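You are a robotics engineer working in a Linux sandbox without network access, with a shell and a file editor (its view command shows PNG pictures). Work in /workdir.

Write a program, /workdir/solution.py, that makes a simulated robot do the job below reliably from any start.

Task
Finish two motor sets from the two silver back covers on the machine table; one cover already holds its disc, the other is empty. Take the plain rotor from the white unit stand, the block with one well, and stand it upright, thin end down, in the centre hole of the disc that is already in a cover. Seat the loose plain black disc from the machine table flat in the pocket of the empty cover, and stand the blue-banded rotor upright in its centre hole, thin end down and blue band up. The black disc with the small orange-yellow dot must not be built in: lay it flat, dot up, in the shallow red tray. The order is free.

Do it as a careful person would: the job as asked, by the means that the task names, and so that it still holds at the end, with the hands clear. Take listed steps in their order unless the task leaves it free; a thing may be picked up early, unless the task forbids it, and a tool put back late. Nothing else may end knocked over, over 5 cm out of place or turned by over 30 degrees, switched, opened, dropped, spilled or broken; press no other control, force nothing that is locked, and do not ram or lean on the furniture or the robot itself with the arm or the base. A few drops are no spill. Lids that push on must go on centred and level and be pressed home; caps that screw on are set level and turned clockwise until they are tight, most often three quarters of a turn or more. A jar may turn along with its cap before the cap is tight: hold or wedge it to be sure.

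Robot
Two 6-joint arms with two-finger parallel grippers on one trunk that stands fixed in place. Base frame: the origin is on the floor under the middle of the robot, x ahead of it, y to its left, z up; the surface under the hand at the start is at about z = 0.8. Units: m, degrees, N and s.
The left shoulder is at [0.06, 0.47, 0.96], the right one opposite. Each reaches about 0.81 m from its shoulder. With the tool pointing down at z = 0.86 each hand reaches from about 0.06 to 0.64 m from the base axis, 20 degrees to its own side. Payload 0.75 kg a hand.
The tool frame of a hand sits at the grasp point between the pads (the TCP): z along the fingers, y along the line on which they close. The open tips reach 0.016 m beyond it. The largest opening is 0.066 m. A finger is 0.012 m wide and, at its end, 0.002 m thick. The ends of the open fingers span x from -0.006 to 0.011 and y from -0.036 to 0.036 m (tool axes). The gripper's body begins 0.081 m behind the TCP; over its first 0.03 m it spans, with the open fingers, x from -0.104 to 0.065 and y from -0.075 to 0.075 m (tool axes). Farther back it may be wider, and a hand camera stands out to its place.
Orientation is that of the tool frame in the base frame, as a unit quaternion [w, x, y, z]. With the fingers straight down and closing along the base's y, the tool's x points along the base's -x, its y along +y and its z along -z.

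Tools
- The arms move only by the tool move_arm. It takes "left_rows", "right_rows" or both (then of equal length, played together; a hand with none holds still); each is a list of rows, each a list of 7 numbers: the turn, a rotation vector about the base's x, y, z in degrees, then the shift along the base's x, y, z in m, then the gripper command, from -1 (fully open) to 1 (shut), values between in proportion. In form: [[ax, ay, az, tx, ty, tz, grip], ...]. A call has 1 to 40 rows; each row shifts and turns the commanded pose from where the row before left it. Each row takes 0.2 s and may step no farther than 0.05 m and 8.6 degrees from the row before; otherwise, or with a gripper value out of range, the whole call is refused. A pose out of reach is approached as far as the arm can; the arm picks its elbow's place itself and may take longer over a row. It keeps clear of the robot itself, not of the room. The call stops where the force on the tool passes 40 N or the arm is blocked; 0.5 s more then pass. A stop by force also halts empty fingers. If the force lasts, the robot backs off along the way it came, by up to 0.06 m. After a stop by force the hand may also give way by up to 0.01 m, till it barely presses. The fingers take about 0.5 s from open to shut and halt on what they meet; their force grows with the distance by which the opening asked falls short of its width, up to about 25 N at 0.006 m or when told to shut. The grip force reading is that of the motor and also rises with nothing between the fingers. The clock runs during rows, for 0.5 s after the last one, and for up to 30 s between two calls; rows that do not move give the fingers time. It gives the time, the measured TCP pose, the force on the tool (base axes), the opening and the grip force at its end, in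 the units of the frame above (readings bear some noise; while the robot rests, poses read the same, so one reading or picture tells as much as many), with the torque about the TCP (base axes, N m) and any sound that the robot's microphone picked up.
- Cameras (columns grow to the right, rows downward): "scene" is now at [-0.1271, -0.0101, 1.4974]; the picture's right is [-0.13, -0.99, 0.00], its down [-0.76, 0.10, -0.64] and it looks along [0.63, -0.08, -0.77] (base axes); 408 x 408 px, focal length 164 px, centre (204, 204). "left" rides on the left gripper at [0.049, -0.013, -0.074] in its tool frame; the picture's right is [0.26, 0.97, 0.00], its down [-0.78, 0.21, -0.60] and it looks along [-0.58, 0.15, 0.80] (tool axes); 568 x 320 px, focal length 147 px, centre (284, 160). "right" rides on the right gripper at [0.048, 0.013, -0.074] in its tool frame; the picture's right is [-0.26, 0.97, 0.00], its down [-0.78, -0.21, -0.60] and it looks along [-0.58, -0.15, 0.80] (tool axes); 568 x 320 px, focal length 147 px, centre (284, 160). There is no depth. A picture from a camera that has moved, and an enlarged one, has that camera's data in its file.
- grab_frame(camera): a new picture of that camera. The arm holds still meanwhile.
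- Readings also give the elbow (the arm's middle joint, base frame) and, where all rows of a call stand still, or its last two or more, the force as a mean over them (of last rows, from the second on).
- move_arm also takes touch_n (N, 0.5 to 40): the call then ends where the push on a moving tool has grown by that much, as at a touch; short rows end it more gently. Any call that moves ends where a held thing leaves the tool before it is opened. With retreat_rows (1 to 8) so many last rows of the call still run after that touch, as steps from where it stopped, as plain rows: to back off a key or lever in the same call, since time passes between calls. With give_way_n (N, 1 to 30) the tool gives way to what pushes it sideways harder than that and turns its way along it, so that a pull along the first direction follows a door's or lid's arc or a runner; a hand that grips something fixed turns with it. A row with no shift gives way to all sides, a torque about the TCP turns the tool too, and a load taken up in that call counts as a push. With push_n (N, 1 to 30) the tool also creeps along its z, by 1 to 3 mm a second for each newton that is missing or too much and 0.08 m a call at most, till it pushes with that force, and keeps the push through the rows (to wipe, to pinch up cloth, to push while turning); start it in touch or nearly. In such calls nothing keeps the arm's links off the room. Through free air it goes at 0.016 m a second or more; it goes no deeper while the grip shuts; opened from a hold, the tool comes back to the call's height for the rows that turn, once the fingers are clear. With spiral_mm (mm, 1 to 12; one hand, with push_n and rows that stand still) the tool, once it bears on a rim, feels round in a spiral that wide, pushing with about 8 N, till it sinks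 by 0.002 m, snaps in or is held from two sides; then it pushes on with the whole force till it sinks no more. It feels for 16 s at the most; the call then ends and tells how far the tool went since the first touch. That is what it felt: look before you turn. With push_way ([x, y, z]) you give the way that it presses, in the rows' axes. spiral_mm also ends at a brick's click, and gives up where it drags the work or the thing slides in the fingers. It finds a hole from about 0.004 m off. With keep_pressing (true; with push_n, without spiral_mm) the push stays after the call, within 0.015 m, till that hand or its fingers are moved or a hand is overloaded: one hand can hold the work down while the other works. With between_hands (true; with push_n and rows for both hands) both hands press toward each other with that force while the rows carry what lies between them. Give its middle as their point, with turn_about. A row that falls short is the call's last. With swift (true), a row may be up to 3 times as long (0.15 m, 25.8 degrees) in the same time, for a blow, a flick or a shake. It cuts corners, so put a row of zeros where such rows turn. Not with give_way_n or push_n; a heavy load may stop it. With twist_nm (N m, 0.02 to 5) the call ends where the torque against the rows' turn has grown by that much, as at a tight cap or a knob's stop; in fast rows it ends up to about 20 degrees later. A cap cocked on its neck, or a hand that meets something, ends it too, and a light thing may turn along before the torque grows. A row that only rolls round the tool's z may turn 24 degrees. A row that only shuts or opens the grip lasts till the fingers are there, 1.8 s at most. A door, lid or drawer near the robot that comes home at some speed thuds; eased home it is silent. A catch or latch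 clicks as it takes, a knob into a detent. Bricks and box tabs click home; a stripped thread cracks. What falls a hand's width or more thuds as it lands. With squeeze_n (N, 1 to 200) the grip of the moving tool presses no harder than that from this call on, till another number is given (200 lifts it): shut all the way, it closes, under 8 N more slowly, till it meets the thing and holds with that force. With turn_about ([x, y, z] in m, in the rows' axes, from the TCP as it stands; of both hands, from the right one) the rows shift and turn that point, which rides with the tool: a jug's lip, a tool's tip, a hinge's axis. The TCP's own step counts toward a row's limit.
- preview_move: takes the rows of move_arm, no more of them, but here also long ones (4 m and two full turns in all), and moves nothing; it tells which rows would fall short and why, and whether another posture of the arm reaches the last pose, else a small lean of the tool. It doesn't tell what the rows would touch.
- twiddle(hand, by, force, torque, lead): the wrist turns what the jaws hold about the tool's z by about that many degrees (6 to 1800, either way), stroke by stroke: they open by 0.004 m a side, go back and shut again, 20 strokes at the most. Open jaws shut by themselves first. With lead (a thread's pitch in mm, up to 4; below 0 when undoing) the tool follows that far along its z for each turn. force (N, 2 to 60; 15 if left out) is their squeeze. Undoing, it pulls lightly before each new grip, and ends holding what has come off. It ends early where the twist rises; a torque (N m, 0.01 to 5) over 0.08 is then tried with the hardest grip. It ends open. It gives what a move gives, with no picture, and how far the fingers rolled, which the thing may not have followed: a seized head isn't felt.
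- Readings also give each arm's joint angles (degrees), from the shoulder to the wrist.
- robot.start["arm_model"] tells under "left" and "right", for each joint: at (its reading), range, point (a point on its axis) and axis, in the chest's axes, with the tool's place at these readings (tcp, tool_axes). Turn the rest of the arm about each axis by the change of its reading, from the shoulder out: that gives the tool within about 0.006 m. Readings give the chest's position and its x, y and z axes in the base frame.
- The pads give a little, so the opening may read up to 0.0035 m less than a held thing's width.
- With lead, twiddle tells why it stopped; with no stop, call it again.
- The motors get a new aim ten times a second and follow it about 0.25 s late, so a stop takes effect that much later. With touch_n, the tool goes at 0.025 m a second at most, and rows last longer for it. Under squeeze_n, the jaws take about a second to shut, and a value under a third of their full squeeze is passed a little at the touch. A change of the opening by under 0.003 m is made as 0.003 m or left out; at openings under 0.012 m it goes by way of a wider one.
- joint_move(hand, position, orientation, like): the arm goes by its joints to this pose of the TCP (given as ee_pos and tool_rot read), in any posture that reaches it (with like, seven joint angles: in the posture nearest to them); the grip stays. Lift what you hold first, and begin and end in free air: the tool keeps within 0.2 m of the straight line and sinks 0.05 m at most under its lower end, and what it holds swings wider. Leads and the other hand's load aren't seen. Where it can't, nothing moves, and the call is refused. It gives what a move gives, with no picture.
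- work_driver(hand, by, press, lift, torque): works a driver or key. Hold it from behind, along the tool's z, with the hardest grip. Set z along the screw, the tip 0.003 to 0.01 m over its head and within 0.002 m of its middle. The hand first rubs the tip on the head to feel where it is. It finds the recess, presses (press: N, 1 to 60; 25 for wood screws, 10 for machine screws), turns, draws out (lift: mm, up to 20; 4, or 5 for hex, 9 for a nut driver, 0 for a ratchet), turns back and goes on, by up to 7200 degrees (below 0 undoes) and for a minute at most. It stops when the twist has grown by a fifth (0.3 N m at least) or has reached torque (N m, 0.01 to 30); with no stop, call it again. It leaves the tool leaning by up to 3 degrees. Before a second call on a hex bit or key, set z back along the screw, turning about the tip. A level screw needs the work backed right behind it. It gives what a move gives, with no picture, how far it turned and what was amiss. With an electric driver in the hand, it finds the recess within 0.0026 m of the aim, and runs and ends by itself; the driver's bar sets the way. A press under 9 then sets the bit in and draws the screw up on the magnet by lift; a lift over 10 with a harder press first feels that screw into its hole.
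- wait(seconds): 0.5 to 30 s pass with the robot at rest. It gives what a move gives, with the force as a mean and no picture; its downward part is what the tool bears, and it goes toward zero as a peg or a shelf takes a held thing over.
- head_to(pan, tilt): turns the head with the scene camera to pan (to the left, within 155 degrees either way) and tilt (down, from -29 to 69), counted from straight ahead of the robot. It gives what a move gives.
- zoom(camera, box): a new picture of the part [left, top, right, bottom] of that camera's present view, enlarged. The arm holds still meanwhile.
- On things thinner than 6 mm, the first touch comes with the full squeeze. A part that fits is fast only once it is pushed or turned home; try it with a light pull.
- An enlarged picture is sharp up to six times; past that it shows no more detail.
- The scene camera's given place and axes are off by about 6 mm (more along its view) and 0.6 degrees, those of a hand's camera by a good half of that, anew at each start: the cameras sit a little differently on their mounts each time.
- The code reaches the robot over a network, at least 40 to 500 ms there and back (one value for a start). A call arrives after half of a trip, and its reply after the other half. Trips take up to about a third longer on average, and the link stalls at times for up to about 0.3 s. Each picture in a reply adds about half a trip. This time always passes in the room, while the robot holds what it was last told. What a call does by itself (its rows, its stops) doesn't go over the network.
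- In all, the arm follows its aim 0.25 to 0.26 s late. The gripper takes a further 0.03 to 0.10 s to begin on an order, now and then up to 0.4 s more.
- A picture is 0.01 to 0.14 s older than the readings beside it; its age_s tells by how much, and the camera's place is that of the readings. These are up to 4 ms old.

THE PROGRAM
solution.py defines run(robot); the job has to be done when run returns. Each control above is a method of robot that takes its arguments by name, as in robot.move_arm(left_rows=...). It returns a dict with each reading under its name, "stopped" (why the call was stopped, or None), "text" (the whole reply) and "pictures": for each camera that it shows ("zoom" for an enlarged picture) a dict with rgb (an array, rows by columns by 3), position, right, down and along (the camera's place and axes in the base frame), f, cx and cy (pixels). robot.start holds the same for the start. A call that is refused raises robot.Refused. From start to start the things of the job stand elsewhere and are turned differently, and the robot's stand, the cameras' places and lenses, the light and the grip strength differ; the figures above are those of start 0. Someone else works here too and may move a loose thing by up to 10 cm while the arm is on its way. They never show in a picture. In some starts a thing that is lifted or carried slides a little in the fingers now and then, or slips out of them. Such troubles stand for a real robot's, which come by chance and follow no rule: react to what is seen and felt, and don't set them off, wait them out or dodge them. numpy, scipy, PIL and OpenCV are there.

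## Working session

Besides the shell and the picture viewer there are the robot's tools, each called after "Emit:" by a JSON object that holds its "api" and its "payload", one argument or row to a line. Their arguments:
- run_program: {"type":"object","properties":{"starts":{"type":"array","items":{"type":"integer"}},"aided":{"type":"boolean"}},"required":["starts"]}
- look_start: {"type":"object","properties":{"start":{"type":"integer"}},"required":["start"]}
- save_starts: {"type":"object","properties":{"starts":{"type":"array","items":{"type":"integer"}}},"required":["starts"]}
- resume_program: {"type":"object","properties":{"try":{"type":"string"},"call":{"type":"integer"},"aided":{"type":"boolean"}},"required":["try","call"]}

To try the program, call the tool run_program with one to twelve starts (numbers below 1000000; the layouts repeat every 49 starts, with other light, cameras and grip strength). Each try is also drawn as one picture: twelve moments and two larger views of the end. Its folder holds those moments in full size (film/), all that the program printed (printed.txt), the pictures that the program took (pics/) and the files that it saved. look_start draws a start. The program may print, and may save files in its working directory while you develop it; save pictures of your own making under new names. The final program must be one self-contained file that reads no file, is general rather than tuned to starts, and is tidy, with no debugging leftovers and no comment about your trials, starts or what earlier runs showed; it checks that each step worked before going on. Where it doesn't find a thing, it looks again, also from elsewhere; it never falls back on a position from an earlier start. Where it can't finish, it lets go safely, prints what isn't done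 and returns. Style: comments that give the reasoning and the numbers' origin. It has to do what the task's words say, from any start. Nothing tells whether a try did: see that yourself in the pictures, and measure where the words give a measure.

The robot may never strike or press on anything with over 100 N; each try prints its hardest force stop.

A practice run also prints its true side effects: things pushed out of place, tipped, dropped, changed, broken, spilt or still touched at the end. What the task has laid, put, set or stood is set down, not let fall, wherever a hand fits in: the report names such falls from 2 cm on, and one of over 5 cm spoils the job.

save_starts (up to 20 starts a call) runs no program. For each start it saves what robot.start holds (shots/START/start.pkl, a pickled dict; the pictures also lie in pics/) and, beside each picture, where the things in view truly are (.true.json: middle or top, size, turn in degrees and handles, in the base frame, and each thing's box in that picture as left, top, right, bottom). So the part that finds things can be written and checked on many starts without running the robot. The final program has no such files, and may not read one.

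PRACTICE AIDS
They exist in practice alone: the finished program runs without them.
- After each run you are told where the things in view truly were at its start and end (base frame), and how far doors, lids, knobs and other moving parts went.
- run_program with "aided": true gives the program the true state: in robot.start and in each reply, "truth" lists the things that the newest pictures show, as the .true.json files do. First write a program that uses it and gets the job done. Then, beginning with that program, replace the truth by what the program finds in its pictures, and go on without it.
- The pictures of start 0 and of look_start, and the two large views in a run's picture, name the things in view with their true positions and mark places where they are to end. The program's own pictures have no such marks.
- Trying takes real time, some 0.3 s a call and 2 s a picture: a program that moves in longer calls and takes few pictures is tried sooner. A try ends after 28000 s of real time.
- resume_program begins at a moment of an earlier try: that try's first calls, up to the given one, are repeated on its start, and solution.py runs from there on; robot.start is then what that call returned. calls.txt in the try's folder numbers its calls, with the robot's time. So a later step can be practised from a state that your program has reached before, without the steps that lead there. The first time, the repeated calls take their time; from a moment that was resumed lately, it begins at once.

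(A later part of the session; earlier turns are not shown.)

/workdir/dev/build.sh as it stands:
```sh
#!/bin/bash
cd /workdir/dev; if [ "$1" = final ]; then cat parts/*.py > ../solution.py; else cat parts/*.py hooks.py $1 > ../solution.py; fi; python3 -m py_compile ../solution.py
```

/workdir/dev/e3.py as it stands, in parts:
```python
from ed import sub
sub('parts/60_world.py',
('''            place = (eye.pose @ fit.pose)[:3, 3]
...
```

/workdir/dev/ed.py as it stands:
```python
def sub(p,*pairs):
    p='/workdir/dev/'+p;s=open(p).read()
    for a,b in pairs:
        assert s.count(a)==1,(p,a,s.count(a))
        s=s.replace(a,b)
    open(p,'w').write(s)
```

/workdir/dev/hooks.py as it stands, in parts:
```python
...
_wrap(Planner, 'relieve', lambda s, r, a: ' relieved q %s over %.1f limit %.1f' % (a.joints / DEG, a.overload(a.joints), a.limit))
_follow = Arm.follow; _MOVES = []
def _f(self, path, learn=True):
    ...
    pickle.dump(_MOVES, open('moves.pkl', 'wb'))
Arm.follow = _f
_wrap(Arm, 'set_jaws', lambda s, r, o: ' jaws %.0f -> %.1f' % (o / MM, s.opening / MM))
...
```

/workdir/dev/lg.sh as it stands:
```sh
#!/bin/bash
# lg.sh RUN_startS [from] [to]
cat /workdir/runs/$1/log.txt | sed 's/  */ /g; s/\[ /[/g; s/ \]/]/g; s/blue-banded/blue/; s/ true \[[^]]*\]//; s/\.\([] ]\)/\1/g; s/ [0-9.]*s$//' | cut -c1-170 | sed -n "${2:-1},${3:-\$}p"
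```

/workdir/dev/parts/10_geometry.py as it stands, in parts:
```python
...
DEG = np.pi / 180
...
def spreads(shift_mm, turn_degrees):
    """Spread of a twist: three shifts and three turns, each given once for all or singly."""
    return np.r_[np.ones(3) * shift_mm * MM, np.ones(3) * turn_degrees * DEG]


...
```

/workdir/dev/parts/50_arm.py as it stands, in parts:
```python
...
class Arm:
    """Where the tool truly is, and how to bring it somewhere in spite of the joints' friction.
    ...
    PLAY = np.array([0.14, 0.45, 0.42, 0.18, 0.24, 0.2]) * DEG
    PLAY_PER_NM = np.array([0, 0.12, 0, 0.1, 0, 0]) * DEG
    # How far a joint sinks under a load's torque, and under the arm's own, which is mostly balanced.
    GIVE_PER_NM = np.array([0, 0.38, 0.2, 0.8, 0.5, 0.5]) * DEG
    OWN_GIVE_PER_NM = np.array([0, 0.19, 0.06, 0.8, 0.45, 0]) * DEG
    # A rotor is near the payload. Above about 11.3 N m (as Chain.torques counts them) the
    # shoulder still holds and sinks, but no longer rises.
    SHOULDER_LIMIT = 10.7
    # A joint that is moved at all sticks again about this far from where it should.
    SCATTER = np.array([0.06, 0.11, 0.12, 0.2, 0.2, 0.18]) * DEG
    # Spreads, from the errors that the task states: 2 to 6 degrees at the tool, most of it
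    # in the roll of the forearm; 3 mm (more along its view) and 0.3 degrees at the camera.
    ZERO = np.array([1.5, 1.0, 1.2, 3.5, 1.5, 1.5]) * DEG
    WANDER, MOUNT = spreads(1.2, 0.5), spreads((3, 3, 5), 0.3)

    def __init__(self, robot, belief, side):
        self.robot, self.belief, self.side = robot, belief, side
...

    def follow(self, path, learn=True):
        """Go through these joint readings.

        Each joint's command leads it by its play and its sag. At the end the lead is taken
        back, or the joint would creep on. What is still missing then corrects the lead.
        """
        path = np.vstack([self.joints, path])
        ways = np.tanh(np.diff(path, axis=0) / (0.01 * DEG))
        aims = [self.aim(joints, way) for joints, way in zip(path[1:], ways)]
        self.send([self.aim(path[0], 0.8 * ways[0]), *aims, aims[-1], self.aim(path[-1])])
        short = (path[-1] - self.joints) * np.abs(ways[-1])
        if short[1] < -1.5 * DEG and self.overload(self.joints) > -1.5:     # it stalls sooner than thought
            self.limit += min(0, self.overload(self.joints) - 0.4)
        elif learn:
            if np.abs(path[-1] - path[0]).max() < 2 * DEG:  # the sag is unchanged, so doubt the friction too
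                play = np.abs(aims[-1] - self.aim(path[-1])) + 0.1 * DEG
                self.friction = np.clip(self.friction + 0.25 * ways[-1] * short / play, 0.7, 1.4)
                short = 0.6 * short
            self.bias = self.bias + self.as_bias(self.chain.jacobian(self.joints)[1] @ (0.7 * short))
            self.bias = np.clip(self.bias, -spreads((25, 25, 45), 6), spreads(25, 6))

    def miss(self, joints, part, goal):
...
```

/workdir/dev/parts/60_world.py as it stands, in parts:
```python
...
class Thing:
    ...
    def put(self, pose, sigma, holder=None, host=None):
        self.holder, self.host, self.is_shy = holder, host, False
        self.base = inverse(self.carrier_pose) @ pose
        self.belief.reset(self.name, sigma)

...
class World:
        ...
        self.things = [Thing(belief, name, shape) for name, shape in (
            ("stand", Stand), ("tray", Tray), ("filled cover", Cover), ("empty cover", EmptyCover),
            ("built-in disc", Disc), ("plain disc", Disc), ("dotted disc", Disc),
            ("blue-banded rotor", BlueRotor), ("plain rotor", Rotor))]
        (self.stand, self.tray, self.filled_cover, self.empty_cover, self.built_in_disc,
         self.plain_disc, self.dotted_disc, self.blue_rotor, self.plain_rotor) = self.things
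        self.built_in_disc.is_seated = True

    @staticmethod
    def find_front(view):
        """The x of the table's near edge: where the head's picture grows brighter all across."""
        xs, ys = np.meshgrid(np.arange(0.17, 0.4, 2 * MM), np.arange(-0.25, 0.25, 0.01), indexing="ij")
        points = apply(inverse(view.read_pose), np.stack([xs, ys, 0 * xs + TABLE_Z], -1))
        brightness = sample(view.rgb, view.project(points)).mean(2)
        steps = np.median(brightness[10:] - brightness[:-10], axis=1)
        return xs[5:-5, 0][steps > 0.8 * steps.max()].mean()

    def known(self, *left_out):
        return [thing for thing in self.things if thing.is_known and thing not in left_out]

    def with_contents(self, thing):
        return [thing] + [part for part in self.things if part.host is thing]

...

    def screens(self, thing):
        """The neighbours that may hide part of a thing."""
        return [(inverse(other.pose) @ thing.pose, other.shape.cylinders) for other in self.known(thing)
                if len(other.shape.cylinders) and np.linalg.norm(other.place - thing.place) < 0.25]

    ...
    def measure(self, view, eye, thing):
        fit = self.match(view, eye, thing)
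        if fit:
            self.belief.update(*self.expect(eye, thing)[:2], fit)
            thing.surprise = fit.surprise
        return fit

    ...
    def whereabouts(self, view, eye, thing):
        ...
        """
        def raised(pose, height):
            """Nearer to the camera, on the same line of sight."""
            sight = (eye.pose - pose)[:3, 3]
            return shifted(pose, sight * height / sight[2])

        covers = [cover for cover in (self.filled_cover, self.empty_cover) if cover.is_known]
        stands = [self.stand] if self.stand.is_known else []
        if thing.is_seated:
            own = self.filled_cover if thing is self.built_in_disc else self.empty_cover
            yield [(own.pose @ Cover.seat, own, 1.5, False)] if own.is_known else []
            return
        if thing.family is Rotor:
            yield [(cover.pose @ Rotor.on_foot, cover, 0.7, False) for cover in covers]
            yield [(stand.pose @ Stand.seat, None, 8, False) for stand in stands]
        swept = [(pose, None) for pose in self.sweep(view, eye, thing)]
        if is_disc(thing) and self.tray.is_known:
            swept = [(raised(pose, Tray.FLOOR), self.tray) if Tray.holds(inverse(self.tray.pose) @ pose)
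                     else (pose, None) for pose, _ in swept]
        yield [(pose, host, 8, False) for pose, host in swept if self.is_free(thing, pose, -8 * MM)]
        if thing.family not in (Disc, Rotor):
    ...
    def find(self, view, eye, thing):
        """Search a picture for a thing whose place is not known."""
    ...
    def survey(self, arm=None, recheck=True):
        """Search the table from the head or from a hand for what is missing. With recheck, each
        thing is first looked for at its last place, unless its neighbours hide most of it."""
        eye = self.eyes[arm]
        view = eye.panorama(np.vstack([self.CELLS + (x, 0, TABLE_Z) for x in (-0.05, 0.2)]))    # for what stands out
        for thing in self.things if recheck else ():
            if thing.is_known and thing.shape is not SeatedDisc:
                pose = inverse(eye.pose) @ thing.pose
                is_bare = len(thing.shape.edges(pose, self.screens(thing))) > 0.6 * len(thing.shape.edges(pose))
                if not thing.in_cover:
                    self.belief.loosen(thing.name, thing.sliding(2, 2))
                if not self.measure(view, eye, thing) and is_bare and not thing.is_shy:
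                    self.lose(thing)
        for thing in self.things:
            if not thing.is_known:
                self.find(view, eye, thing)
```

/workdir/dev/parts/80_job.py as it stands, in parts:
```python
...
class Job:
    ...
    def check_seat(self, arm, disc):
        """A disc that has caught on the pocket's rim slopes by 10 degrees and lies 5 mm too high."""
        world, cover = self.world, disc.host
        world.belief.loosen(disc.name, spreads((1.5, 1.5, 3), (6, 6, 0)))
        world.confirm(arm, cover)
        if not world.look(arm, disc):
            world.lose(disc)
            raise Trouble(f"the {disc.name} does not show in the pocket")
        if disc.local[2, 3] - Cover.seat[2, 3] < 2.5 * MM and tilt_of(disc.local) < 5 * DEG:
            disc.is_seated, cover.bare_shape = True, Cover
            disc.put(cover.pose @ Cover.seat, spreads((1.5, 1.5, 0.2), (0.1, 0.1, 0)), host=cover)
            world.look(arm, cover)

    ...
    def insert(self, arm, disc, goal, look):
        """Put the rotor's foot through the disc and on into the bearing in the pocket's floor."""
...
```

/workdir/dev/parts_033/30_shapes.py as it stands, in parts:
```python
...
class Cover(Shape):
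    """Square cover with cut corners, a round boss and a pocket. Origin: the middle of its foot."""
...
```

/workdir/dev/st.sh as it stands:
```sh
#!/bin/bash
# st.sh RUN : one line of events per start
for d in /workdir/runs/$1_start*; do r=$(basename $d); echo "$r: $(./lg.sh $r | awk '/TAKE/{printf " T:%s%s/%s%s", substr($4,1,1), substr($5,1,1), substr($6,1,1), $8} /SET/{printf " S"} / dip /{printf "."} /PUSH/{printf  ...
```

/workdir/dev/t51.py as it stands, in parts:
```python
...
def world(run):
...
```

Emit:
{"api": "run_program", "payload": {
  "starts": [65,70,72,73,74,75],
  "aided": true
}}

```text
start 65: the program ran to its end; ended at 405 s after 218 calls; force stops 4, the hardest at 40 N; side effects: none; picture: runs/038_start65/film.png
truly, at the start (base frame, m): rotor middle [0.477, 0.115, 0.912], turned -90.0 degrees; inertia disc bore top [0.415, 0.28, 0.798], turned -102.0 degrees; inertia disc middle [0.304, -0.148, 0.804], turned -123.0 degrees; back cover pocket top [0.435, -0.078, 0.813], turned 8.0 degrees; blue banded rotor middle [0.455, -0.202, 0.82], turned -90.0 degrees; inertia disc bore top [0.304, -0.148, 0.785], turned 60.0 degrees; test disc middle [0.32, 0.173, 0.806], turned -69.0 degrees; red reject tray top [0.712, -0.182, 0.803], turned 92.0 degrees; back cover middle [0.435, -0.078, 0.812], turned 10.0 degrees; top drawer middle [0.436, 0.676, 0.637], slid to 0.0 (shut 0.0, open 0.34); bench scale middle [0.41, -0.4, 0.809], turned -90.0 degrees; back button middle [0.572, 0.45, 0.839], slid to -0.0 (shut 0.0, open 0.004); white unit stand middle [0.477, 0.115, 0.834], turned -90.0 degrees; bench scale tare button middle [0.324, -0.455, 0.819], slid to -0.0 (shut 0.0, open 0.002); arbor press ram middle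 [0.66, -0.4, 1.123], slid to 0.0 (shut 0.0, open 0.039); green rack middle [0.595, 0.06, 0.811], turned -90.0 degrees
truly, at the end (base frame, m): rotor middle [0.416, 0.279, 0.88], turned -112.0 degrees; inertia disc bore top [0.416, 0.28, 0.798], turned -103.0 degrees; inertia disc middle [0.435, -0.077, 0.817], turned -139.0 degrees; back cover pocket top [0.435, -0.078, 0.813], turned 8.0 degrees; blue banded rotor middle [0.436, -0.077, 0.88], turned 84.0 degrees; inertia disc bore top [0.435, -0.077, 0.798], turned 44.0 degrees; test disc middle [0.69, -0.205, 0.81], turned -164.0 degrees; red reject tray top [0.712, -0.182, 0.803], turned 92.0 degrees; bench scale tare button middle [0.324, -0.455, 0.819], slid to -0.0 (shut 0.0, open 0.002); bench scale middle [0.41, -0.4, 0.809], turned -90.0 degrees; gauge measure button middle [0.345, -0.618, 0.842], slid to -0.0 (shut 0.0, open 0.004); gauge probe middle [0.4, -0.694, 0.955], slid to -0.0 (shut 0.0, open 0.06); inertia disc middle [0.416, 0.28, 0.817], turned -91.0 degrees; back cover middle [0.415, 0.28, 0.812], turned -90.0 degrees; counter reset button middle [0.572, 0.35, 0.839], slid to -0.0 (shut 0.0, open 0.004); arbor press ram middle [0.66, -0.4, 1.123], slid to 0.0 (shut 0.0, open 0.039)
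truly, parts that move: top drawer slides from 0 (shut) to 340 (open) mm: 0 at the start, 0 to 0 on the way, 0 at the end; back button slides from 0 (shut) to 4 (open) mm: -0 at the start, -0 to -0 on the way, -0 at the end; bench scale tare button slides from 0 (shut) to 2 (open) mm: -0 at the start, -0 to -0 on the way, -0 at the end; arbor press ram slides from 0 (shut) to 39 (open) mm: 0 at the start, 0 to 0 on the way, 0 at the end; gauge measure button slides from 0 (shut) to 4 (open) mm: -0 at the start, -0 to -0 on the way, -0 at the end; gauge probe slides from 0 (shut) to 60 (open) mm: -0 at the start, -0 to -0 on the way, -0 at the end; arbor press lever turns from 0 (shut) to 90 (open) degrees: -0 at the start, -0 to -0 on the way, -0 at the end; counter reset button slides from 0 (shut) to 4 (open) mm: -0 at the start, -0 to -0 on the way, -0 at the end

start 70: the program ran to its end; ended at 432 s after 272 calls; force stops 0; side effects: none; picture: runs/038_start70/film.png
truly, at the start (base frame, m): rotor middle [0.477, 0.015, 0.912], turned -90.0 degrees; inertia disc bore top [0.415, 0.18, 0.798], turned -102.0 degrees; inertia disc middle [0.32, -0.13, 0.804], turned 166.0 degrees; back cover pocket top [0.471, -0.17, 0.813], turned 134.0 degrees; blue banded rotor middle [0.455, -0.303, 0.82], turned -90.0 degrees; inertia disc bore top [0.32, -0.13, 0.785], turned -11.0 degrees; test disc middle [0.299, 0.077, 0.806], turned -110.0 degrees; red reject tray top [0.654, -0.297, 0.803], turned 76.0 degrees; back cover middle [0.471, -0.17, 0.812], turned 136.0 degrees; top drawer middle [0.436, 0.576, 0.637], slid to 0.0 (shut 0.0, open 0.34); bench scale middle [0.41, -0.5, 0.809], turned -90.0 degrees; arbor press ram middle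 [0.66, -0.5, 1.123], slid to 0.0 (shut 0.0, open 0.039); bench scale tare button middle [0.324, -0.555, 0.819], slid to -0.0 (shut 0.0, open 0.002); white unit stand middle [0.477, 0.015, 0.834], turned -90.0 degrees
truly, at the end (base frame, m): rotor middle [0.416, 0.179, 0.88], turned -173.0 degrees; inertia disc bore top [0.415, 0.179, 0.798], turned -102.0 degrees; inertia disc middle [0.471, -0.17, 0.817], turned 148.0 degrees; back cover pocket top [0.471, -0.17, 0.813], turned 134.0 degrees; blue banded rotor middle [0.471, -0.169, 0.88], turned 82.0 degrees; inertia disc bore top [0.471, -0.17, 0.798], turned -29.0 degrees; test disc middle [0.652, -0.298, 0.81], turned -159.0 degrees; red reject tray top [0.654, -0.297, 0.803], turned 76.0 degrees; bench scale middle [0.41, -0.5, 0.809], turned -90.0 degrees; bench scale tare button middle [0.324, -0.555, 0.819], slid to -0.0 (shut 0.0, open 0.002); arbor press ram middle [0.66, -0.5, 1.123], slid to 0.0 (shut 0.0, open 0.039); gauge measure button middle [0.345, -0.718, 0.842], slid to -0.0 (shut 0.0, open 0.004); inertia disc middle [0.415, 0.179, 0.817], turned -90.0 degrees; back cover middle [0.415, 0.179, 0.812], turned -90.0 degrees; gauge probe middle [0.4, -0.794, 0.955], slid to -0.0 (shut 0.0, open 0.06); back cover middle [0.471, -0.17, 0.812], turned 136.0 degrees
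truly, parts that move: top drawer slides from 0 (shut) to 340 (open) mm: 0 at the start, 0 to 0 on the way, 0 at the end; arbor press ram slides from 0 (shut) to 39 (open) mm: 0 at the start, 0 to 0 on the way, 0 at the end; bench scale tare button slides from 0 (shut) to 2 (open) mm: -0 at the start, -0 to -0 on the way, -0 at the end; gauge measure button slides from 0 (shut) to 4 (open) mm: -0 at the start, -0 to -0 on the way, -0 at the end; gauge probe slides from 0 (shut) to 60 (open) mm: -0 at the start, -0 to -0 on the way, -0 at the end; arbor press lever turns from 0 (shut) to 90 (open) degrees: -0 at the start, -0 to -0 on the way, -0 at the end; index button slides from 0 (shut) to 4 (open) mm: -0 at the start, -0 to -0 on the way, -0 at the end; back button slides from 0 (shut) to 4 (open) mm: -0 at the start, -0 to -0 on the way, -0 at the end

start 72: the program ran to its end; ended at 534 s after 375 calls; force stops 0; side effects: none; picture: runs/038_start72/film.png
truly, at the start (base frame, m): rotor middle [0.477, 0.115, 0.912], turned -90.0 degrees; inertia disc bore top [0.415, 0.28, 0.798], turned -102.0 degrees; inertia disc middle [0.336, -0.114, 0.804], turned -107.0 degrees; back cover pocket top [0.448, -0.009, 0.813], turned 141.0 degrees; blue banded rotor middle [0.455, -0.203, 0.82], turned -90.0 degrees; inertia disc bore top [0.336, -0.114, 0.785], turned 76.0 degrees; test disc middle [0.309, -0.023, 0.806], turned -133.0 degrees; red reject tray top [0.703, -0.223, 0.803], turned -13.0 degrees; white unit stand middle [0.477, 0.115, 0.834], turned -90.0 degrees; back cover middle [0.448, -0.009, 0.812], turned 143.0 degrees; bench scale middle [0.41, -0.4, 0.809], turned -90.0 degrees; inertia disc middle [0.415, 0.28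, 0.817], turned -90.0 degrees; back cover middle [0.415, 0.28, 0.812], turned -90.0 degrees; bench scale tare button middle [0.324, -0.455, 0.819], slid to -0.0 (shut 0.0, open 0.002); green rack middle [0.595, 0.06, 0.811], turned -90.0 degrees; red emergency stop middle [0.615, 0.245, 0.858], slid to 0.0 (shut 0.0, open 0.008)
truly, at the end (base frame, m): rotor middle [0.414, 0.279, 0.88], turned -107.0 degrees; inertia disc bore top [0.414, 0.28, 0.798], turned -102.0 degrees; inertia disc middle [0.448, -0.008, 0.817], turned -95.0 degrees; back cover pocket top [0.448, -0.009, 0.813], turned 141.0 degrees; blue banded rotor middle [0.448, -0.008, 0.88], turned 84.0 degrees; inertia disc bore top [0.448, -0.008, 0.798], turned 88.0 degrees; test disc middle [0.682, -0.219, 0.81], turned -106.0 degrees; red reject tray top [0.703, -0.223, 0.803], turned -13.0 degrees; bench scale tare button middle [0.324, -0.455, 0.819], slid to -0.0 (shut 0.0, open 0.002); bench scale middle [0.41, -0.4, 0.809], turned -90.0 degrees; gauge measure button middle [0.345, -0.618, 0.842], slid to -0.0 (shut 0.0, open 0.004); gauge probe middle [0.4, -0.694, 0.955], slid to -0.0 (shut 0.0, open 0.06); inertia disc middle [0.414, 0.28, 0.817], turned -90.0 degrees; back cover middle [0.414, 0.28, 0.812], turned -90.0 degrees; press button middle [0.572, 0.4, 0.839], slid to -0.0 (shut 0.0, open 0.004); counter reset button middle [0.572, 0.35, 0.839], slid to -0.0 (shut 0.0, open 0.004)
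truly, parts that move: bench scale tare button slides from 0 (shut) to 2 (open) mm: -0 at the start, -0 to -0 on the way, -0 at the end; red emergency stop slides from 0 (shut) to 8 (open) mm: 0 at the start, 0 to 0 on the way, 0 at the end; gauge measure button slides from 0 (shut) to 4 (open) mm: -0 at the start, -0 to -0 on the way, -0 at the end; gauge probe slides from 0 (shut) to 60 (open) mm: -0 at the start, -0 to -0 on the way, -0 at the end; counter reset button slides from 0 (shut) to 4 (open) mm: -0 at the start, -0 to -0 on the way, -0 at the end; arbor press ram slides from 0 (shut) to 39 (open) mm: 0 at the start, 0 to 0 on the way, 0 at the end; back button slides from 0 (shut) to 4 (open) mm: -0 at the start, -0 to -0 on the way, -0 at the end; press button slides from 0 (shut) to 4 (open) mm: -0 at the start, -0 to -0 on the way, -0 at the end
Not done: the plain disc is not seen in place in the empty cover.
Not done: the blue-banded rotor is not seen in place in the plain disc.

start 73: the program ran to its end; ended at 368 s after 276 calls; force stops 0; side effects: none; picture: runs/038_start73/film.png
truly, at the start (base frame, m): rotor middle [0.477, 0.065, 0.912], turned -90.0 degrees; inertia disc bore top [0.415, 0.23, 0.798], turned -102.0 degrees; inertia disc middle [0.372, -0.163, 0.804], turned 57.0 degrees; back cover pocket top [0.484, -0.176, 0.813], turned -93.0 degrees; blue banded rotor middle [0.455, -0.252, 0.82], turned -90.0 degrees; inertia disc bore top [0.372, -0.163, 0.785], turned -120.0 degrees; test disc middle [0.318, 0.074, 0.806], turned -28.0 degrees; red reject tray top [0.718, -0.242, 0.803], turned 31.0 degrees; back cover middle [0.484, -0.176, 0.812], turned -91.0 degrees; bench scale middle [0.41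, -0.45, 0.809], turned -90.0 degrees; arbor press ram middle [0.66, -0.45, 1.123], slid to 0.0 (shut 0.0, open 0.039); bench scale tare button middle [0.324, -0.505, 0.819], slid to -0.0 (shut 0.0, open 0.002); top drawer middle [0.436, 0.626, 0.637], slid to 0.0 (shut 0.0, open 0.34); arbor press lever middle [0.666, -0.495, 1.228], turned to -0.0 degrees (shut 0.0, open 90.0); white unit stand middle [0.477, 0.065, 0.834], turned -90.0 degrees; red reject tray middle [0.718, -0.242, 0.815], turned 31.0 degrees
truly, at the end (base frame, m): rotor middle [0.416, 0.229, 0.88], turned 180.0 degrees; inertia disc bore top [0.416, 0.229, 0.798], turned -102.0 degrees; inertia disc middle [0.485, -0.176, 0.817], turned 76.0 degrees; back cover pocket top [0.485, -0.176, 0.813], turned -93.0 degrees; blue banded rotor middle [0.486, -0.175, 0.88], turned 69.0 degrees; inertia disc bore top [0.485, -0.176, 0.798], turned -101.0 degrees; test disc middle [0.696, -0.254, 0.81], turned -17.0 degrees; red reject tray top [0.718, -0.242, 0.803], turned 30.0 degrees; bench scale tare button middle [0.324, -0.505, 0.819], slid to -0.0 (shut 0.0, open 0.002); bench scale middle [0.41, -0.45, 0.809], turned -90.0 degrees; gauge measure button middle [0.345, -0.668, 0.842], slid to -0.0 (shut 0.0, open 0.004); index button middle [0.572, 0.45, 0.839], slid to -0.0 (shut 0.0, open 0.004); inertia disc middle [0.416, 0.229, 0.817], turned -90.0 degrees; back button middle [0.572, 0.4, 0.839], slid to -0.0 (shut 0.0, open 0.004); back cover middle [0.415, 0.23, 0.812], turned -90.0 degrees; gauge probe middle [0.4, -0.744, 0.955], slid to -0.0 (shut 0.0, open 0.06)
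truly, parts that move: arbor press ram slides from 0 (shut) to 39 (open) mm: 0 at the start, 0 to 0 on the way, 0 at the end; bench scale tare button slides from 0 (shut) to 2 (open) mm: -0 at the start, -0 to -0 on the way, -0 at the end; top drawer slides from 0 (shut) to 340 (open) mm: 0 at the start, 0 to 0 on the way, 0 at the end; arbor press lever turns from 0 (shut) to 90 (open) degrees: -0 at the start, -0 to -0 on the way, -0 at the end; gauge measure button slides from 0 (shut) to 4 (open) mm: -0 at the start, -0 to -0 on the way, -0 at the end; gauge probe slides from 0 (shut) to 60 (open) mm: -0 at the start, -0 to -0 on the way, -0 at the end; press power switch turns from 0 (shut) to 90 (open) degrees: 90 at the start, 90 to 90 on the way, 90 at the end; index button slides from 0 (shut) to 4 (open) mm: -0 at the start, -0 to -0 on the way, -0 at the end

start 74: the program ran to its end; ended at 343 s after 190 calls; force stops 0; side effects: none; picture: runs/038_start74/film.png
truly, at the start (base frame, m): rotor middle [0.477, 0.065, 0.912], turned -90.0 degrees; inertia disc bore top [0.415, 0.23, 0.798], turned -102.0 degrees; inertia disc middle [0.329, -0.09, 0.804], turned -19.0 degrees; back cover pocket top [0.438, -0.088, 0.813], turned 99.0 degrees; blue banded rotor middle [0.455, -0.252, 0.82], turned -90.0 degrees; inertia disc bore top [0.329, -0.09, 0.785], turned 164.0 degrees; test disc middle [0.32, 0.029, 0.806], turned -113.0 degrees; red reject tray top [0.678, -0.213, 0.803], turned 6.0 degrees; inertia disc middle [0.415, 0.23, 0.817], turned -90.0 degrees; white unit stand middle [0.477, 0.065, 0.834], turned -90.0 degrees; back cover middle [0.415, 0.23, 0.812], turned -90.0 degrees; back cover middle [0.438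, -0.088, 0.812], turned 101.0 degrees; press power switch middle [0.576, 0.25, 0.844], turned to 90.0 degrees (shut 0.0, open 90.0); red emergency stop middle [0.615, 0.195, 0.858], slid to 0.0 (shut 0.0, open 0.008); counter reset button middle [0.572, 0.3, 0.839], slid to -0.0 (shut 0.0, open 0.004); green rack middle [0.595, 0.01, 0.811], turned -90.0 degrees
truly, at the end (base frame, m): rotor middle [0.416, 0.229, 0.88], turned -101.0 degrees; inertia disc bore top [0.415, 0.23, 0.798], turned -102.0 degrees; inertia disc middle [0.439, -0.088, 0.817], turned -35.0 degrees; back cover pocket top [0.439, -0.087, 0.813], turned 99.0 degrees; blue banded rotor middle [0.44, -0.087, 0.88], turned 82.0 degrees; inertia disc bore top [0.439, -0.088, 0.798], turned 148.0 degrees; test disc middle [0.654, -0.214, 0.81], turned 176.0 degrees; red reject tray top [0.678, -0.213, 0.803], turned 6.0 degrees; bench scale tare button middle [0.324, -0.505, 0.819], slid to -0.0 (shut 0.0, open 0.002); bench scale middle [0.41, -0.45, 0.809], turned -90.0 degrees; gauge measure button middle [0.345, -0.668, 0.842], slid to -0.0 (shut 0.0, open 0.004); index button middle [0.572, 0.45, 0.839], slid to -0.0 (shut 0.0, open 0.004); inertia disc middle [0.415, 0.23, 0.817], turned -90.0 degrees; gauge probe middle [0.4, -0.744, 0.955], slid to -0.0 (shut 0.0, open 0.06); back cover middle [0.415, 0.23, 0.812], turned -90.0 degrees; arbor press ram middle [0.66, -0.45, 1.123], slid to 0.0 (shut 0.0, open 0.039)
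truly, parts that move: press power switch turns from 0 (shut) to 90 (open) degrees: 90 at the start, 90 to 90 on the way, 90 at the end; red emergency stop slides from 0 (shut) to 8 (open) mm: 0 at the start, 0 to 0 on the way, 0 at the end; counter reset button slides from 0 (shut) to 4 (open) mm: -0 at the start, -0 to -0 on the way, -0 at the end; bench scale tare button slides from 0 (shut) to 2 (open) mm: -0 at the start, -0 to -0 on the way, -0 at the end; gauge measure button slides from 0 (shut) to 4 (open) mm: -0 at the start, -0 to -0 on the way, -0 at the end; gauge probe slides from 0 (shut) to 60 (open) mm: -0 at the start, -0 to -0 on the way, -0 at the end; index button slides from 0 (shut) to 4 (open) mm: -0 at the start, -0 to -0 on the way, -0 at the end; arbor press ram slides from 0 (shut) to 39 (open) mm: 0 at the start, 0 to 0 on the way, 0 at the end

start 75: the program ran to its end; ended at 465 s after 374 calls; force stops 0; side effects: none; picture: runs/038_start75/film.png
truly, at the start (base frame, m): rotor middle [0.477, 0.065, 0.912], turned -90.0 degrees; inertia disc bore top [0.415, 0.23, 0.798], turned -102.0 degrees; inertia disc middle [0.325, -0.144, 0.804], turned 115.0 degrees; back cover pocket top [0.472, -0.067, 0.813], turned -20.0 degrees; blue banded rotor middle [0.455, -0.252, 0.82], turned -90.0 degrees; inertia disc bore top [0.325, -0.144, 0.785], turned -62.0 degrees; test disc middle [0.323, 0.097, 0.806], turned 42.0 degrees; red reject tray top [0.712, -0.23, 0.803], turned 16.0 degrees; back cover middle [0.472, -0.067, 0.812], turned -18.0 degrees; white unit stand middle [0.477, 0.065, 0.834], turned -90.0 degrees; top drawer middle [0.436, 0.626, 0.637], slid to 0.0 (shut 0.0, open 0.34); bench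 scale middle [0.41, -0.45, 0.809], turned -90.0 degrees; green rack middle [0.595, 0.01, 0.811], turned -90.0 degrees; bench scale tare button middle [0.324, -0.505, 0.819], slid to -0.0 (shut 0.0, open 0.002)
truly, at the end (base frame, m): rotor middle [0.414, 0.229, 0.88], turned 177.0 degrees; inertia disc bore top [0.414, 0.229, 0.798], turned -102.0 degrees; inertia disc middle [0.472, -0.065, 0.817], turned 116.0 degrees; back cover pocket top [0.472, -0.065, 0.813], turned -20.0 degrees; blue banded rotor middle [0.473, -0.064, 0.88], turned 83.0 degrees; inertia disc bore top [0.472, -0.065, 0.798], turned -61.0 degrees; test disc middle [0.69, -0.236, 0.81], turned 26.0 degrees; red reject tray top [0.712, -0.23, 0.803], turned 16.0 degrees; bench scale tare button middle [0.324, -0.505, 0.819], slid to -0.0 (shut 0.0, open 0.002); bench scale middle [0.41, -0.45, 0.809], turned -90.0 degrees; gauge measure button middle [0.345, -0.668, 0.842], slid to -0.0 (shut 0.0, open 0.004); inertia disc middle [0.414, 0.229, 0.817], turned -90.0 degrees; back cover middle [0.414, 0.23, 0.812], turned -90.0 degrees; gauge probe middle [0.4, -0.744, 0.955], slid to -0.0 (shut 0.0, open 0.06); press button middle [0.572, 0.35, 0.839], slid to -0.0 (shut 0.0, open 0.004); arbor press ram middle [0.66, -0.45, 1.123], slid to 0.0 (shut 0.0, open 0.039)
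truly, parts that move: top drawer slides from 0 (shut) to 340 (open) mm: 0 at the start, 0 to 0 on the way, 0 at the end; bench scale tare button slides from 0 (shut) to 2 (open) mm: -0 at the start, -0 to -0 on the way, -0 at the end; gauge measure button slides from 0 (shut) to 4 (open) mm: -0 at the start, -0 to -0 on the way, -0 at the end; gauge probe slides from 0 (shut) to 60 (open) mm: -0 at the start, -0 to -0 on the way, -0 at the end; arbor press ram slides from 0 (shut) to 39 (open) mm: 0 at the start, 0 to 0 on the way, 0 at the end; arbor press lever turns from 0 (shut) to 90 (open) degrees: -0 at the start, -0 to -0 on the way, -0 at the end; gauge air valve turns from 0 (shut) to 90 (open) degrees: 0 at the start, 0 to 0 on the way, 0 at the end; press power switch turns from 0 (shut) to 90 (open) degrees: 90 at the start, 90 to 90 on the way, 90 at the end
Not done: the plain disc is not seen in place in the empty cover.
Not done: the blue-banded rotor is not seen in place in the plain disc.
```

```bash
cd /workdir/dev; ./st.sh 038
```

```text
038_start65:  | T:pr/l45 S.. T:pd/r5 b:ec S b:ec. F:ec ! | T:dd/r35 S ! S ! S ! S ! S b:dd b:dd ! ASIDE | T:dd/r35 S. F:dd ! | T:br/r55 Sd.. |
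038_start70:  | T:pr/l45 S.. T:pd/r5 b:pd b:pd ! S.. | T:dd/r15 S b:t b:t ! miss:tray miss:tray ASIDE | T:dd/r15 S. F:t ! | T:br/r60 Sd b:ec b:ec ! miss:empty miss:plain S.. |
038_start72:  | T:pr/l45 b:fc b:pr b:pr ! | T:pr/l40 S b:ec... F:fc ! miss:built-in | SEARCH b:ec b:fc miss:built-in b:fc miss:built-in T:pd/r15 S b:fc. F:pd ! miss:built-in | T:dd/r35 ! miss:built-in | T:dd/r35 S b:fc.. F:br ! miss:built-in | T:br/r55 Sd.. F:ec ! miss:built-in miss:plain | SEARCH miss:plain miss:plain miss:plain | SEARCH miss:plain miss:plain miss:plain | SEARCH miss:plain miss:plain miss:plain | ! !
038_start73:  | T:pr/l45 S.. F:fc ! miss:built-in | SEARCH miss:built-in b:br miss:built-in T:pd/r5 b:br S b:pd b:pd ! S ! ! miss:built-in | T:pd/r15 S. b:ec b:ec ! miss:built-in | PUSH T:dd/r35 b:s S ! S b:s.. miss:built-in | T:br/r55 Sd.. F:br ! miss:built-in | SEARCH |
038_start74:  | T:pr/l45 b:pd S b:pr b:pr INHAND ! S.... | T:pd/r15 b:pd b:pd ! S.. | T:dd/r25 S b:ec. T:br/r60 b:ec b:br b:br INHAND !d S.. |
038_start75:  | T:pr/l45 S.. F:pr ! | T:pd/r5 S. T:dd/r35 S b:t b:t ! miss:tray S. | T:br/r55 Sd.. b:ec b:ec ! miss:plain | SEARCH miss:plain miss:plain miss:plain | SEARCH miss:plain miss:plain miss:plain | SEARCH miss:plain miss:plain miss:plain | SEARCH miss:plain b:s miss:plain miss:plain | ! !
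```

```bash
cd /workdir/dev; for d in ../runs/02[6-9]_* ../runs/03[0-8]_*; do r=$(basename $d); [ -f $d/log.txt ] && grep -q "passed its limit" $d/log.txt && { echo $r; ./lg.sh $r | grep -B1 -A4 "passed its limit" | grep -v " v[0-9]" | sed 's/ (right hand): the force.*//; s/zero.*//' | cut -c1-140; }; done | head -90
```

```text
026_start16
 220.8 c140 relieved q [27.3 58.6 41.9 10.3 123.5 30.7] over 0.7 limit 10.7
 225.3 c141 PRINT the right arm stopped: stopped in row 3
 225.3 c141 SET blue rotor
 227.7 c143 relieved q [27.4 57.5 47 -0.8 125.1 27.5] over 0.5 limit 10.7
 237.4 c144 travel right to [438.2 -81.1 918.5] miss [-0.1 0.2 8.3 0.3 -0.1 0.1] q [28.9 26.5 95.6 73.5 50.8 -105.3] 
026_start18
 226.7 c149 relieved q [24.3 58.1 40.7 -0.4 124.4 29.5] over 0.8 limit 10.7
 231.4 c150 PRINT the right arm stopped: stopped in row 4
 231.4 c150 SET blue rotor
 233.1 c152 relieved q [24.7 57 45 1.7 124.7 25.4] over 0.6 limit 10.7
 242.8 c153 travel right to [501.6 -71.2 918.1] miss [2.5 0.4 7.9 1.2 0.2 0.3] q [29.8 32.8 92.1 88 43.6 -109.6] 
026_start20
 459.5 c329 dip miss [5.1 -3.9 9.2 -3.8 0.9] F [7 2 -13]
 460.7 c330 PRINT the right arm stopped: stopped in row 4
 462.9 c331 line miss [6.9 6.3 17.5 0.5 -2.8] F [3 3 -6] over -0.2
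 462.9 c331 SET blue rotor
 464.7 c333 relieved q [24.6 27 97.3 86.7 49.2 -114.9] over -0.3 limit 10.7
026_start23
 226.0 c143 relieved q [27.6 57.2 46 1.7 124.3 29.2] over 0.5 limit 10.7
 234.0 c144 PRINT the right arm stopped: stopped in row 23
 234.0 c144 SET blue rotor
 236.8 c146 relieved q [34 35.5 80.7 53.8 80.3 -69] over -0.3 limit 10.7
 240.7 c147 travel right to [449.3 -13.7 918.7] miss [-0.1 2.3 12.3 0.8 -1 0] q [35.6 34 81 68.1 47.3 -94.5] 
028_start20
 303.4 c146 PRINT the right arm stopped: stopped in row 5
 303.4 c146 SET plain disc
 303.4 c147 relieved q [40.4 56.5 33.8 5.6 96 163.3] over -0.9 limit 10.7
 305.0 c148 PRINT the right arm stopped: stopped in row 4
 305.0 c148 SET plain disc
 305.0 c149 relieved q [40.3 55.6 34.8 5.4 95.4 162.5] over -0.9 limit 10.7
 306.7 c150 PRINT the right arm stopped: stopped in row 4
 306.7 c150 SET plain disc
 306.7 c151 relieved q [40.3 55.9 34.7 5.8 95.5 162.8] over -0.9 limit 10.7
 308.2 c152 PRINT the right arm stopped: stopped in row 3
 308.2 c152 SET plain disc
 308.2 c153 relieved q [40.4 55.6 35.4 5.6 94.8 162.8] over -0.9 limit 10.7
 310.1 c154 travel right to [473.5 -86.8 876.4] miss [-0.1 -1.7 -3.2 -0.4 0.4 -0.1] q [40.2 55.5 35.2 5.4 95.5 162.7] 
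029_start1
 441.9 c244 relieved q [47.3 20.9 111.4 -59.6 36.9 -77.5] over -1.7 limit 10.7
 451.6 c245 PRINT the right arm stopped: stopped in row 38
 451.6 c245 SET plain rotor
 459.4 c247 relieved q [57.4 50.7 61.7 11.5 123.1 -29.3] over -0.3 limit 10.7
 466.6 c248 PRINT the right arm stopped: stopped in row 30
 466.6 c248 SET plain rotor
 470.8 c250 PRINT the right arm stopped: stopped in row 13
 472.8 c251 line miss [2.2 1.8 -3.7 0.5 -0.2] F [6 8 -7] over 2.3
 472.8 c251 SET plain rotor
 478.8 c253 relieved q [57 53.6 60.7 18.7 123.1 -27.4] over -0.2 limit 10.7
--
 497.1 c263 edge miss [1.4 2 8.2 1 -0.3] F [-14 -23 -11]
 498.6 c264 PRINT the right arm stopped: stopped in row 4
 501.4 c265 line miss [0.2 -1.5 -9.2 -0.6 -0.1] F [15 23 -6] over 3.7
 503.4 c266 line miss [-0.7 1.1 6.6 0.4 0] F [11 16 -4] over 3.7
 503.4 c266 SET plain rotor
 510.9 c268 relieved q [57.1 63 50 58.6 123.7 -28.3] over 0.6 limit 10.7
 515.2 c269 PRINT the right arm stopped: stopped in row 6
 515.2 c269 ASIDE plain rotor
 515.2 c269 PRINT the right hand cannot set the plain rotor down there
 515.2 c269 ASIDE plain rotor
 515.2 c269 PRINT the right hand cannot set the plain rotor down there
029_start2
 109.0 c49 ASIDE blue rotor
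 113.6 c50 PRINT the right arm stopped: stopped in row 14
 113.6 c50 ASIDE blue rotor
 115.6 c51 line miss [-1.2 -0.7 -5.6 -0 0.9] F [-13 -5 -10] over 1.2
 119.7 c52 relieved q [17.3 64.3 41.2 56.8 125 19.5] over 0.9 limit 10.7
 123.8 c53 PRINT the right arm stopped: stopped in row 4
 123.8 c53 ASIDE blue rotor
 123.8 c53 relieved q [17.4 64.3 41.5 55.9 124.8 19.2] over 0.9 limit 10.7
 128.0 c54 PRINT the right arm stopped: stopped in row 3
 128.0 c54 ASIDE blue rotor
 128.0 c54 relieved q [17.4 64.4 41.7 55.3 124.6 19.1] over 0.9 limit 10.7
 132.1 c55 PRINT the right arm stopped: stopped in row 4
 132.1 c55 ASIDE blue rotor
 132.1 c55 relieved q [17.4 64.4 42.2 54.7 124.4 18.9] over 0.9 limit 10.7
 136.3 c56 PRINT the right arm stopped: stopped in row 3
 136.3 c56 ASIDE blue rotor
 136.3 c56 relieved q [17.4 64.3 42.7 53.7 124.1 18.5] over 0.9 limit 10.7
 140.4 c57 PRINT the right arm stopped: stopped in row 3
 140.4 c57 ASIDE blue rotor
 140.4 c57 relieved q [17.4 64.3 43.2 53 123.8 18.3] over 0.8 limit 10.7
 144.5 c58 PRINT the right arm stopped: stopped in row 4
 144.5 c72 ASIDE blue rotor
 152.7 c73 relieved q [17.4 64.4 43.9 56.5 123.4 18.4] over 0.8 limit 10.7
 157.1 c74 PRINT the right arm stopped: stopped in row 4
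 157.1 c88 ASIDE blue rotor
 157.1 c88 relieved q [17.4 64.4 44.2 55.8 123.3 18.3] over 0.8 limit 10.7
 167.9 c89 PRINT the right arm stopped: stopped in row 4
 170.0 c90 line miss [-0.2 -0 -2 0.2 0.5] F [1 1 -7] over 0.9
```

```bash
cd /workdir/dev; for d in ../runs/03[0-8]_*; do r=$(basename $d); [ -f $d/log.txt ] && grep -q "passed its limit" $d/log.txt && { echo $r; ./lg.sh $r | grep -B1 -A4 "passed its limit" | grep -v " v[0-9]\|SET" | sed 's/ (right hand): the force.*//; s/zero.*//' | cut -c1-140; }; done | head -70
```

```text
030_start2
 406.6 c187 PRINT the right arm stopped: stopped in row 4
 410.3 c188 line miss [0.7 0.5 9.7 0 -0.9] F [-11 -3 -1] over -1.9
 418.0 c189 travel right to [330 -440 1040] miss [-2.1 -0.1 -2 -0.1 0.5 0.1] q [6.2 -16.3 111.2 -2.1 88.7 7] 
 418.0 c189 fingers right True [-2.2 -0.2 -2.2 0.1 -0.2 -0.2]
 418.0 c189 fingers left True [3.1 -0.3 -1.7 -0.1 0.2 -0.2]
032_start36
 186.7 c103 PRINT the right arm stopped: stopped in row 4
 186.7 c104 relieved q [15.7 57.5 35.6 0.4 72.6 4.7] over -0.5 limit 10.7
 188.7 c105 PRINT the right arm stopped: stopped in row 4
 188.7 c106 relieved q [15.6 56.8 36.2 0.8 73 4] over -0.5 limit 10.7
 190.9 c107 travel right to [671.2 -295.4 868.6] miss [0.3 -0.4 -3.8 -0.1 0.2 -0] q [15.6 56.7 36.2 0.5 72.7 4.2] 
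032_start52
 154.0 c94 edge miss [0.5 -0.6 5.7 0.1 -0.4] F [-13 -10 21]
 155.2 c95 PRINT the right arm stopped: stopped in row 4
 158.7 c96 line miss [0.3 -0.7 1.8 0.3 -0.3] F [-4 -4 -2] over -6.1
 164.2 c97 travel right to [330 -440 1040] miss [0 1.4 -1.4 0.1 -0 -0.2] q [4.1 -15.4 111.4 4.1 85.4 8.3] 
 164.2 c98 fingers right False [4.8 -1.4 -2.6 0 0.1 -0]
 164.2 c98 fingers left True [-1.8 -2.9 -0.7 0 0.2 -0]
033_start50
 201.8 c102 PRINT the right arm stopped: stopped in row 3
 201.8 c103 relieved q [20.5 57.4 40.7 -13.2 51.8 27.6] over -0.3 limit 10.7
 203.9 c104 PRINT the right arm stopped: stopped in row 3
 203.9 c105 relieved q [20.3 56 43.4 -14 50.4 27.9] over -0.4 limit 10.7
 206.3 c106 PRINT the right arm stopped: stopped in row 4
 206.3 c107 relieved q [20.6 56.2 43.4 -13.8 49.7 28.3] over -0.4 limit 10.7
 208.7 c108 travel right to [713.3 -269 868.5] miss [0.7 -2.1 -4 -0.5 -0 -0.1] q [20.4 55.5 44.1 -14.8 49.1 28.7] 
034_start56
 163.4 c103 relieved q [64.8 58.6 38.1 -15.1 50.8 26.1] over -0.2 limit 10.7
 166.7 c104 PRINT the right arm stopped: stopped in row 10
 166.7 c105 relieved q [59.2 52.5 39.2 -13.2 49.6 23] over -0.4 limit 10.7
 169.8 c106 PRINT the right arm stopped: stopped in row 10
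 169.8 c107 relieved q [45.6 51.9 41.6 -10 48.4 17] over -0.4 limit 10.7
 174.0 c108 travel right to [711.9 -250.4 868.1] miss [-0.8 -0.3 -5.6 -0.2 0.3 -0] q [19.7 55.1 45 -3.7 45.9 5.6] 
038_start65
 215.2 c116 relieved q [61.9 58.7 38.9 21.7 53.6 -33] over -0.3 limit 10.7
 218.9 c117 PRINT the right arm stopped: stopped in row 9
 218.9 c118 relieved q [58.4 52.5 39.3 19.2 53.4 -28.8] over -0.4 limit 10.7
 221.2 c119 PRINT the right arm stopped: stopped in row 4
 221.2 c120 relieved q [57.2 52.2 39.7 18 53.3 -26.5] over -0.4 limit 10.7
 223.7 c121 PRINT the right arm stopped: stopped in row 4
 223.7 c122 relieved q [54.6 51.9 40.3 16.3 52.7 -23.3] over -0.4 limit 10.7
 226.3 c123 PRINT the right arm stopped: stopped in row 5
 226.3 c123 BLIND dotted disc
 226.3 c123 BLIND dotted disc
 226.3 c123 PRINT the right camera does not show the dotted disc where it should be
```

```bash
cd /workdir/dev; cat > /tmp/e.py <<'EOF'
import sys; sys.path.insert(0,'/workdir/dev')
from ed import sub
sub('parts/50_arm.py',('''    def follow(self, path, learn=True):
        """Go through these joint readings.

        Each joint's command leads it by its play and its sag. At the end the lead is taken
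        back, or the joint would creep on. What is still missing then corrects the lead.
        """
''','''    def follow(self, path, learn=True):
        """Go through these joint readings.

        With the elbow nearly straight, the friction of a rising shoulder and of a bending elbow
        add up to a force reading that stops the arm. So there, in free air, the shoulder goes first.
        """
        path = np.vstack([self.joints, path])
        steps = np.diff(path, axis=0)
        both = np.flatnonzero((path[:-1, 2] < self.STRAIGHT) & (steps[:, 1] < 0) & (steps[:, 2] > 0))
        if len(both) and self.borne == 1:
            first, end = both[0], both[-1] + 2
            rising = np.where([0, 1, 0, 0, 0, 0], path[first + 1:end], path[first])
            self.drive(np.vstack([path[1:first + 1], rising]), learn)
            path[:end, 1] = self.joints[1]
            path = path[first:]
        self.drive(path[1:], learn)

    def drive(self, path, learn):
        """Each joint's command leads it by its play and its sag. At the end the lead is taken
        back, or the joint would creep on. What is still missing then corrects the lead."""
'''),
('''    # A joint that is moved at all sticks''','''    # Below this reading of the elbow, the two joints' friction (4 and 2 N m) reads as nearly 40 N.
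    STRAIGHT = 46 * DEG
    # A joint that is moved at all sticks'''))
sub('parts/60_world.py',('''        if thing.is_seated:
            own = self.filled_cover if thing is self.built_in_disc else self.empty_cover
            yield [(own.pose @ Cover.seat, own, 1.5, False)] if own.is_known else []
            return
''',''),
('''        for thing in self.things:
            if not thing.is_known:
                self.find(view, eye, thing)
''','''        for thing in self.things:
            if not (thing.is_known or thing.is_seated):
                self.find(view, eye, thing)
            for disc, cover in (self.built_in_disc, self.filled_cover), (self.plain_disc, self.empty_cover):
                if thing is cover and cover.is_known and disc.is_seated and not disc.is_known:
                    self.seat(disc, cover)      # it stays there, though its rotor may hide it
                    self.measure(view, eye, disc)
'''),
('''    def screens(self, thing):''','''    @staticmethod
    def seat(disc, cover):
        """Note that a disc lies flat in a pocket, somewhere within its play."""
        disc.is_seated, cover.bare_shape = True, Cover
        disc.put(cover.pose @ Cover.seat, spreads((1.5, 1.5, 0.2), (0.1, 0.1, 0)), host=cover)

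    def screens(self, thing):'''))
sub('parts/80_job.py',('''            disc.is_seated, cover.bare_shape = True, Cover
            disc.put(cover.pose @ Cover.seat, spreads((1.5, 1.5, 0.2), (0.1, 0.1, 0)), host=cover)
''','''            world.seat(disc, cover)
'''))
sub('hooks.py',("_follow = Arm.follow;","_follow = Arm.drive;"),("Arm.follow = _f","Arm.drive = _f"))
EOF
python3 /tmp/e.py; tail -22 parts/60_world.py
```

```text
            thing.is_shy = eye.arm is not None

    def survey(self, arm=None, recheck=True):
        """Search the table from the head or from a hand for what is missing. With recheck, each
        thing is first looked for at its last place, unless its neighbours hide most of it."""
        eye = self.eyes[arm]
        view = eye.panorama(np.vstack([self.CELLS + (x, 0, TABLE_Z) for x in (-0.05, 0.2)]))    # for what stands out
        for thing in self.things if recheck else ():
            if thing.is_known and thing.shape is not SeatedDisc:
                pose = inverse(eye.pose) @ thing.pose
                is_bare = len(thing.shape.edges(pose, self.screens(thing))) > 0.6 * len(thing.shape.edges(pose))
                if not thing.in_cover:
                    self.belief.loosen(thing.name, thing.sliding(2, 2))
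                if not self.measure(view, eye, thing) and is_bare and not thing.is_shy:
                    self.lose(thing)
        for thing in self.things:
            if not (thing.is_known or thing.is_seated):
                self.find(view, eye, thing)
            for disc, cover in (self.built_in_disc, self.filled_cover), (self.plain_disc, self.empty_cover):
                if thing is cover and cover.is_known and disc.is_seated and not disc.is_known:
                    self.seat(disc, cover)      # it stays there, though its rotor may hide it
                    self.measure(view, eye, disc)
```

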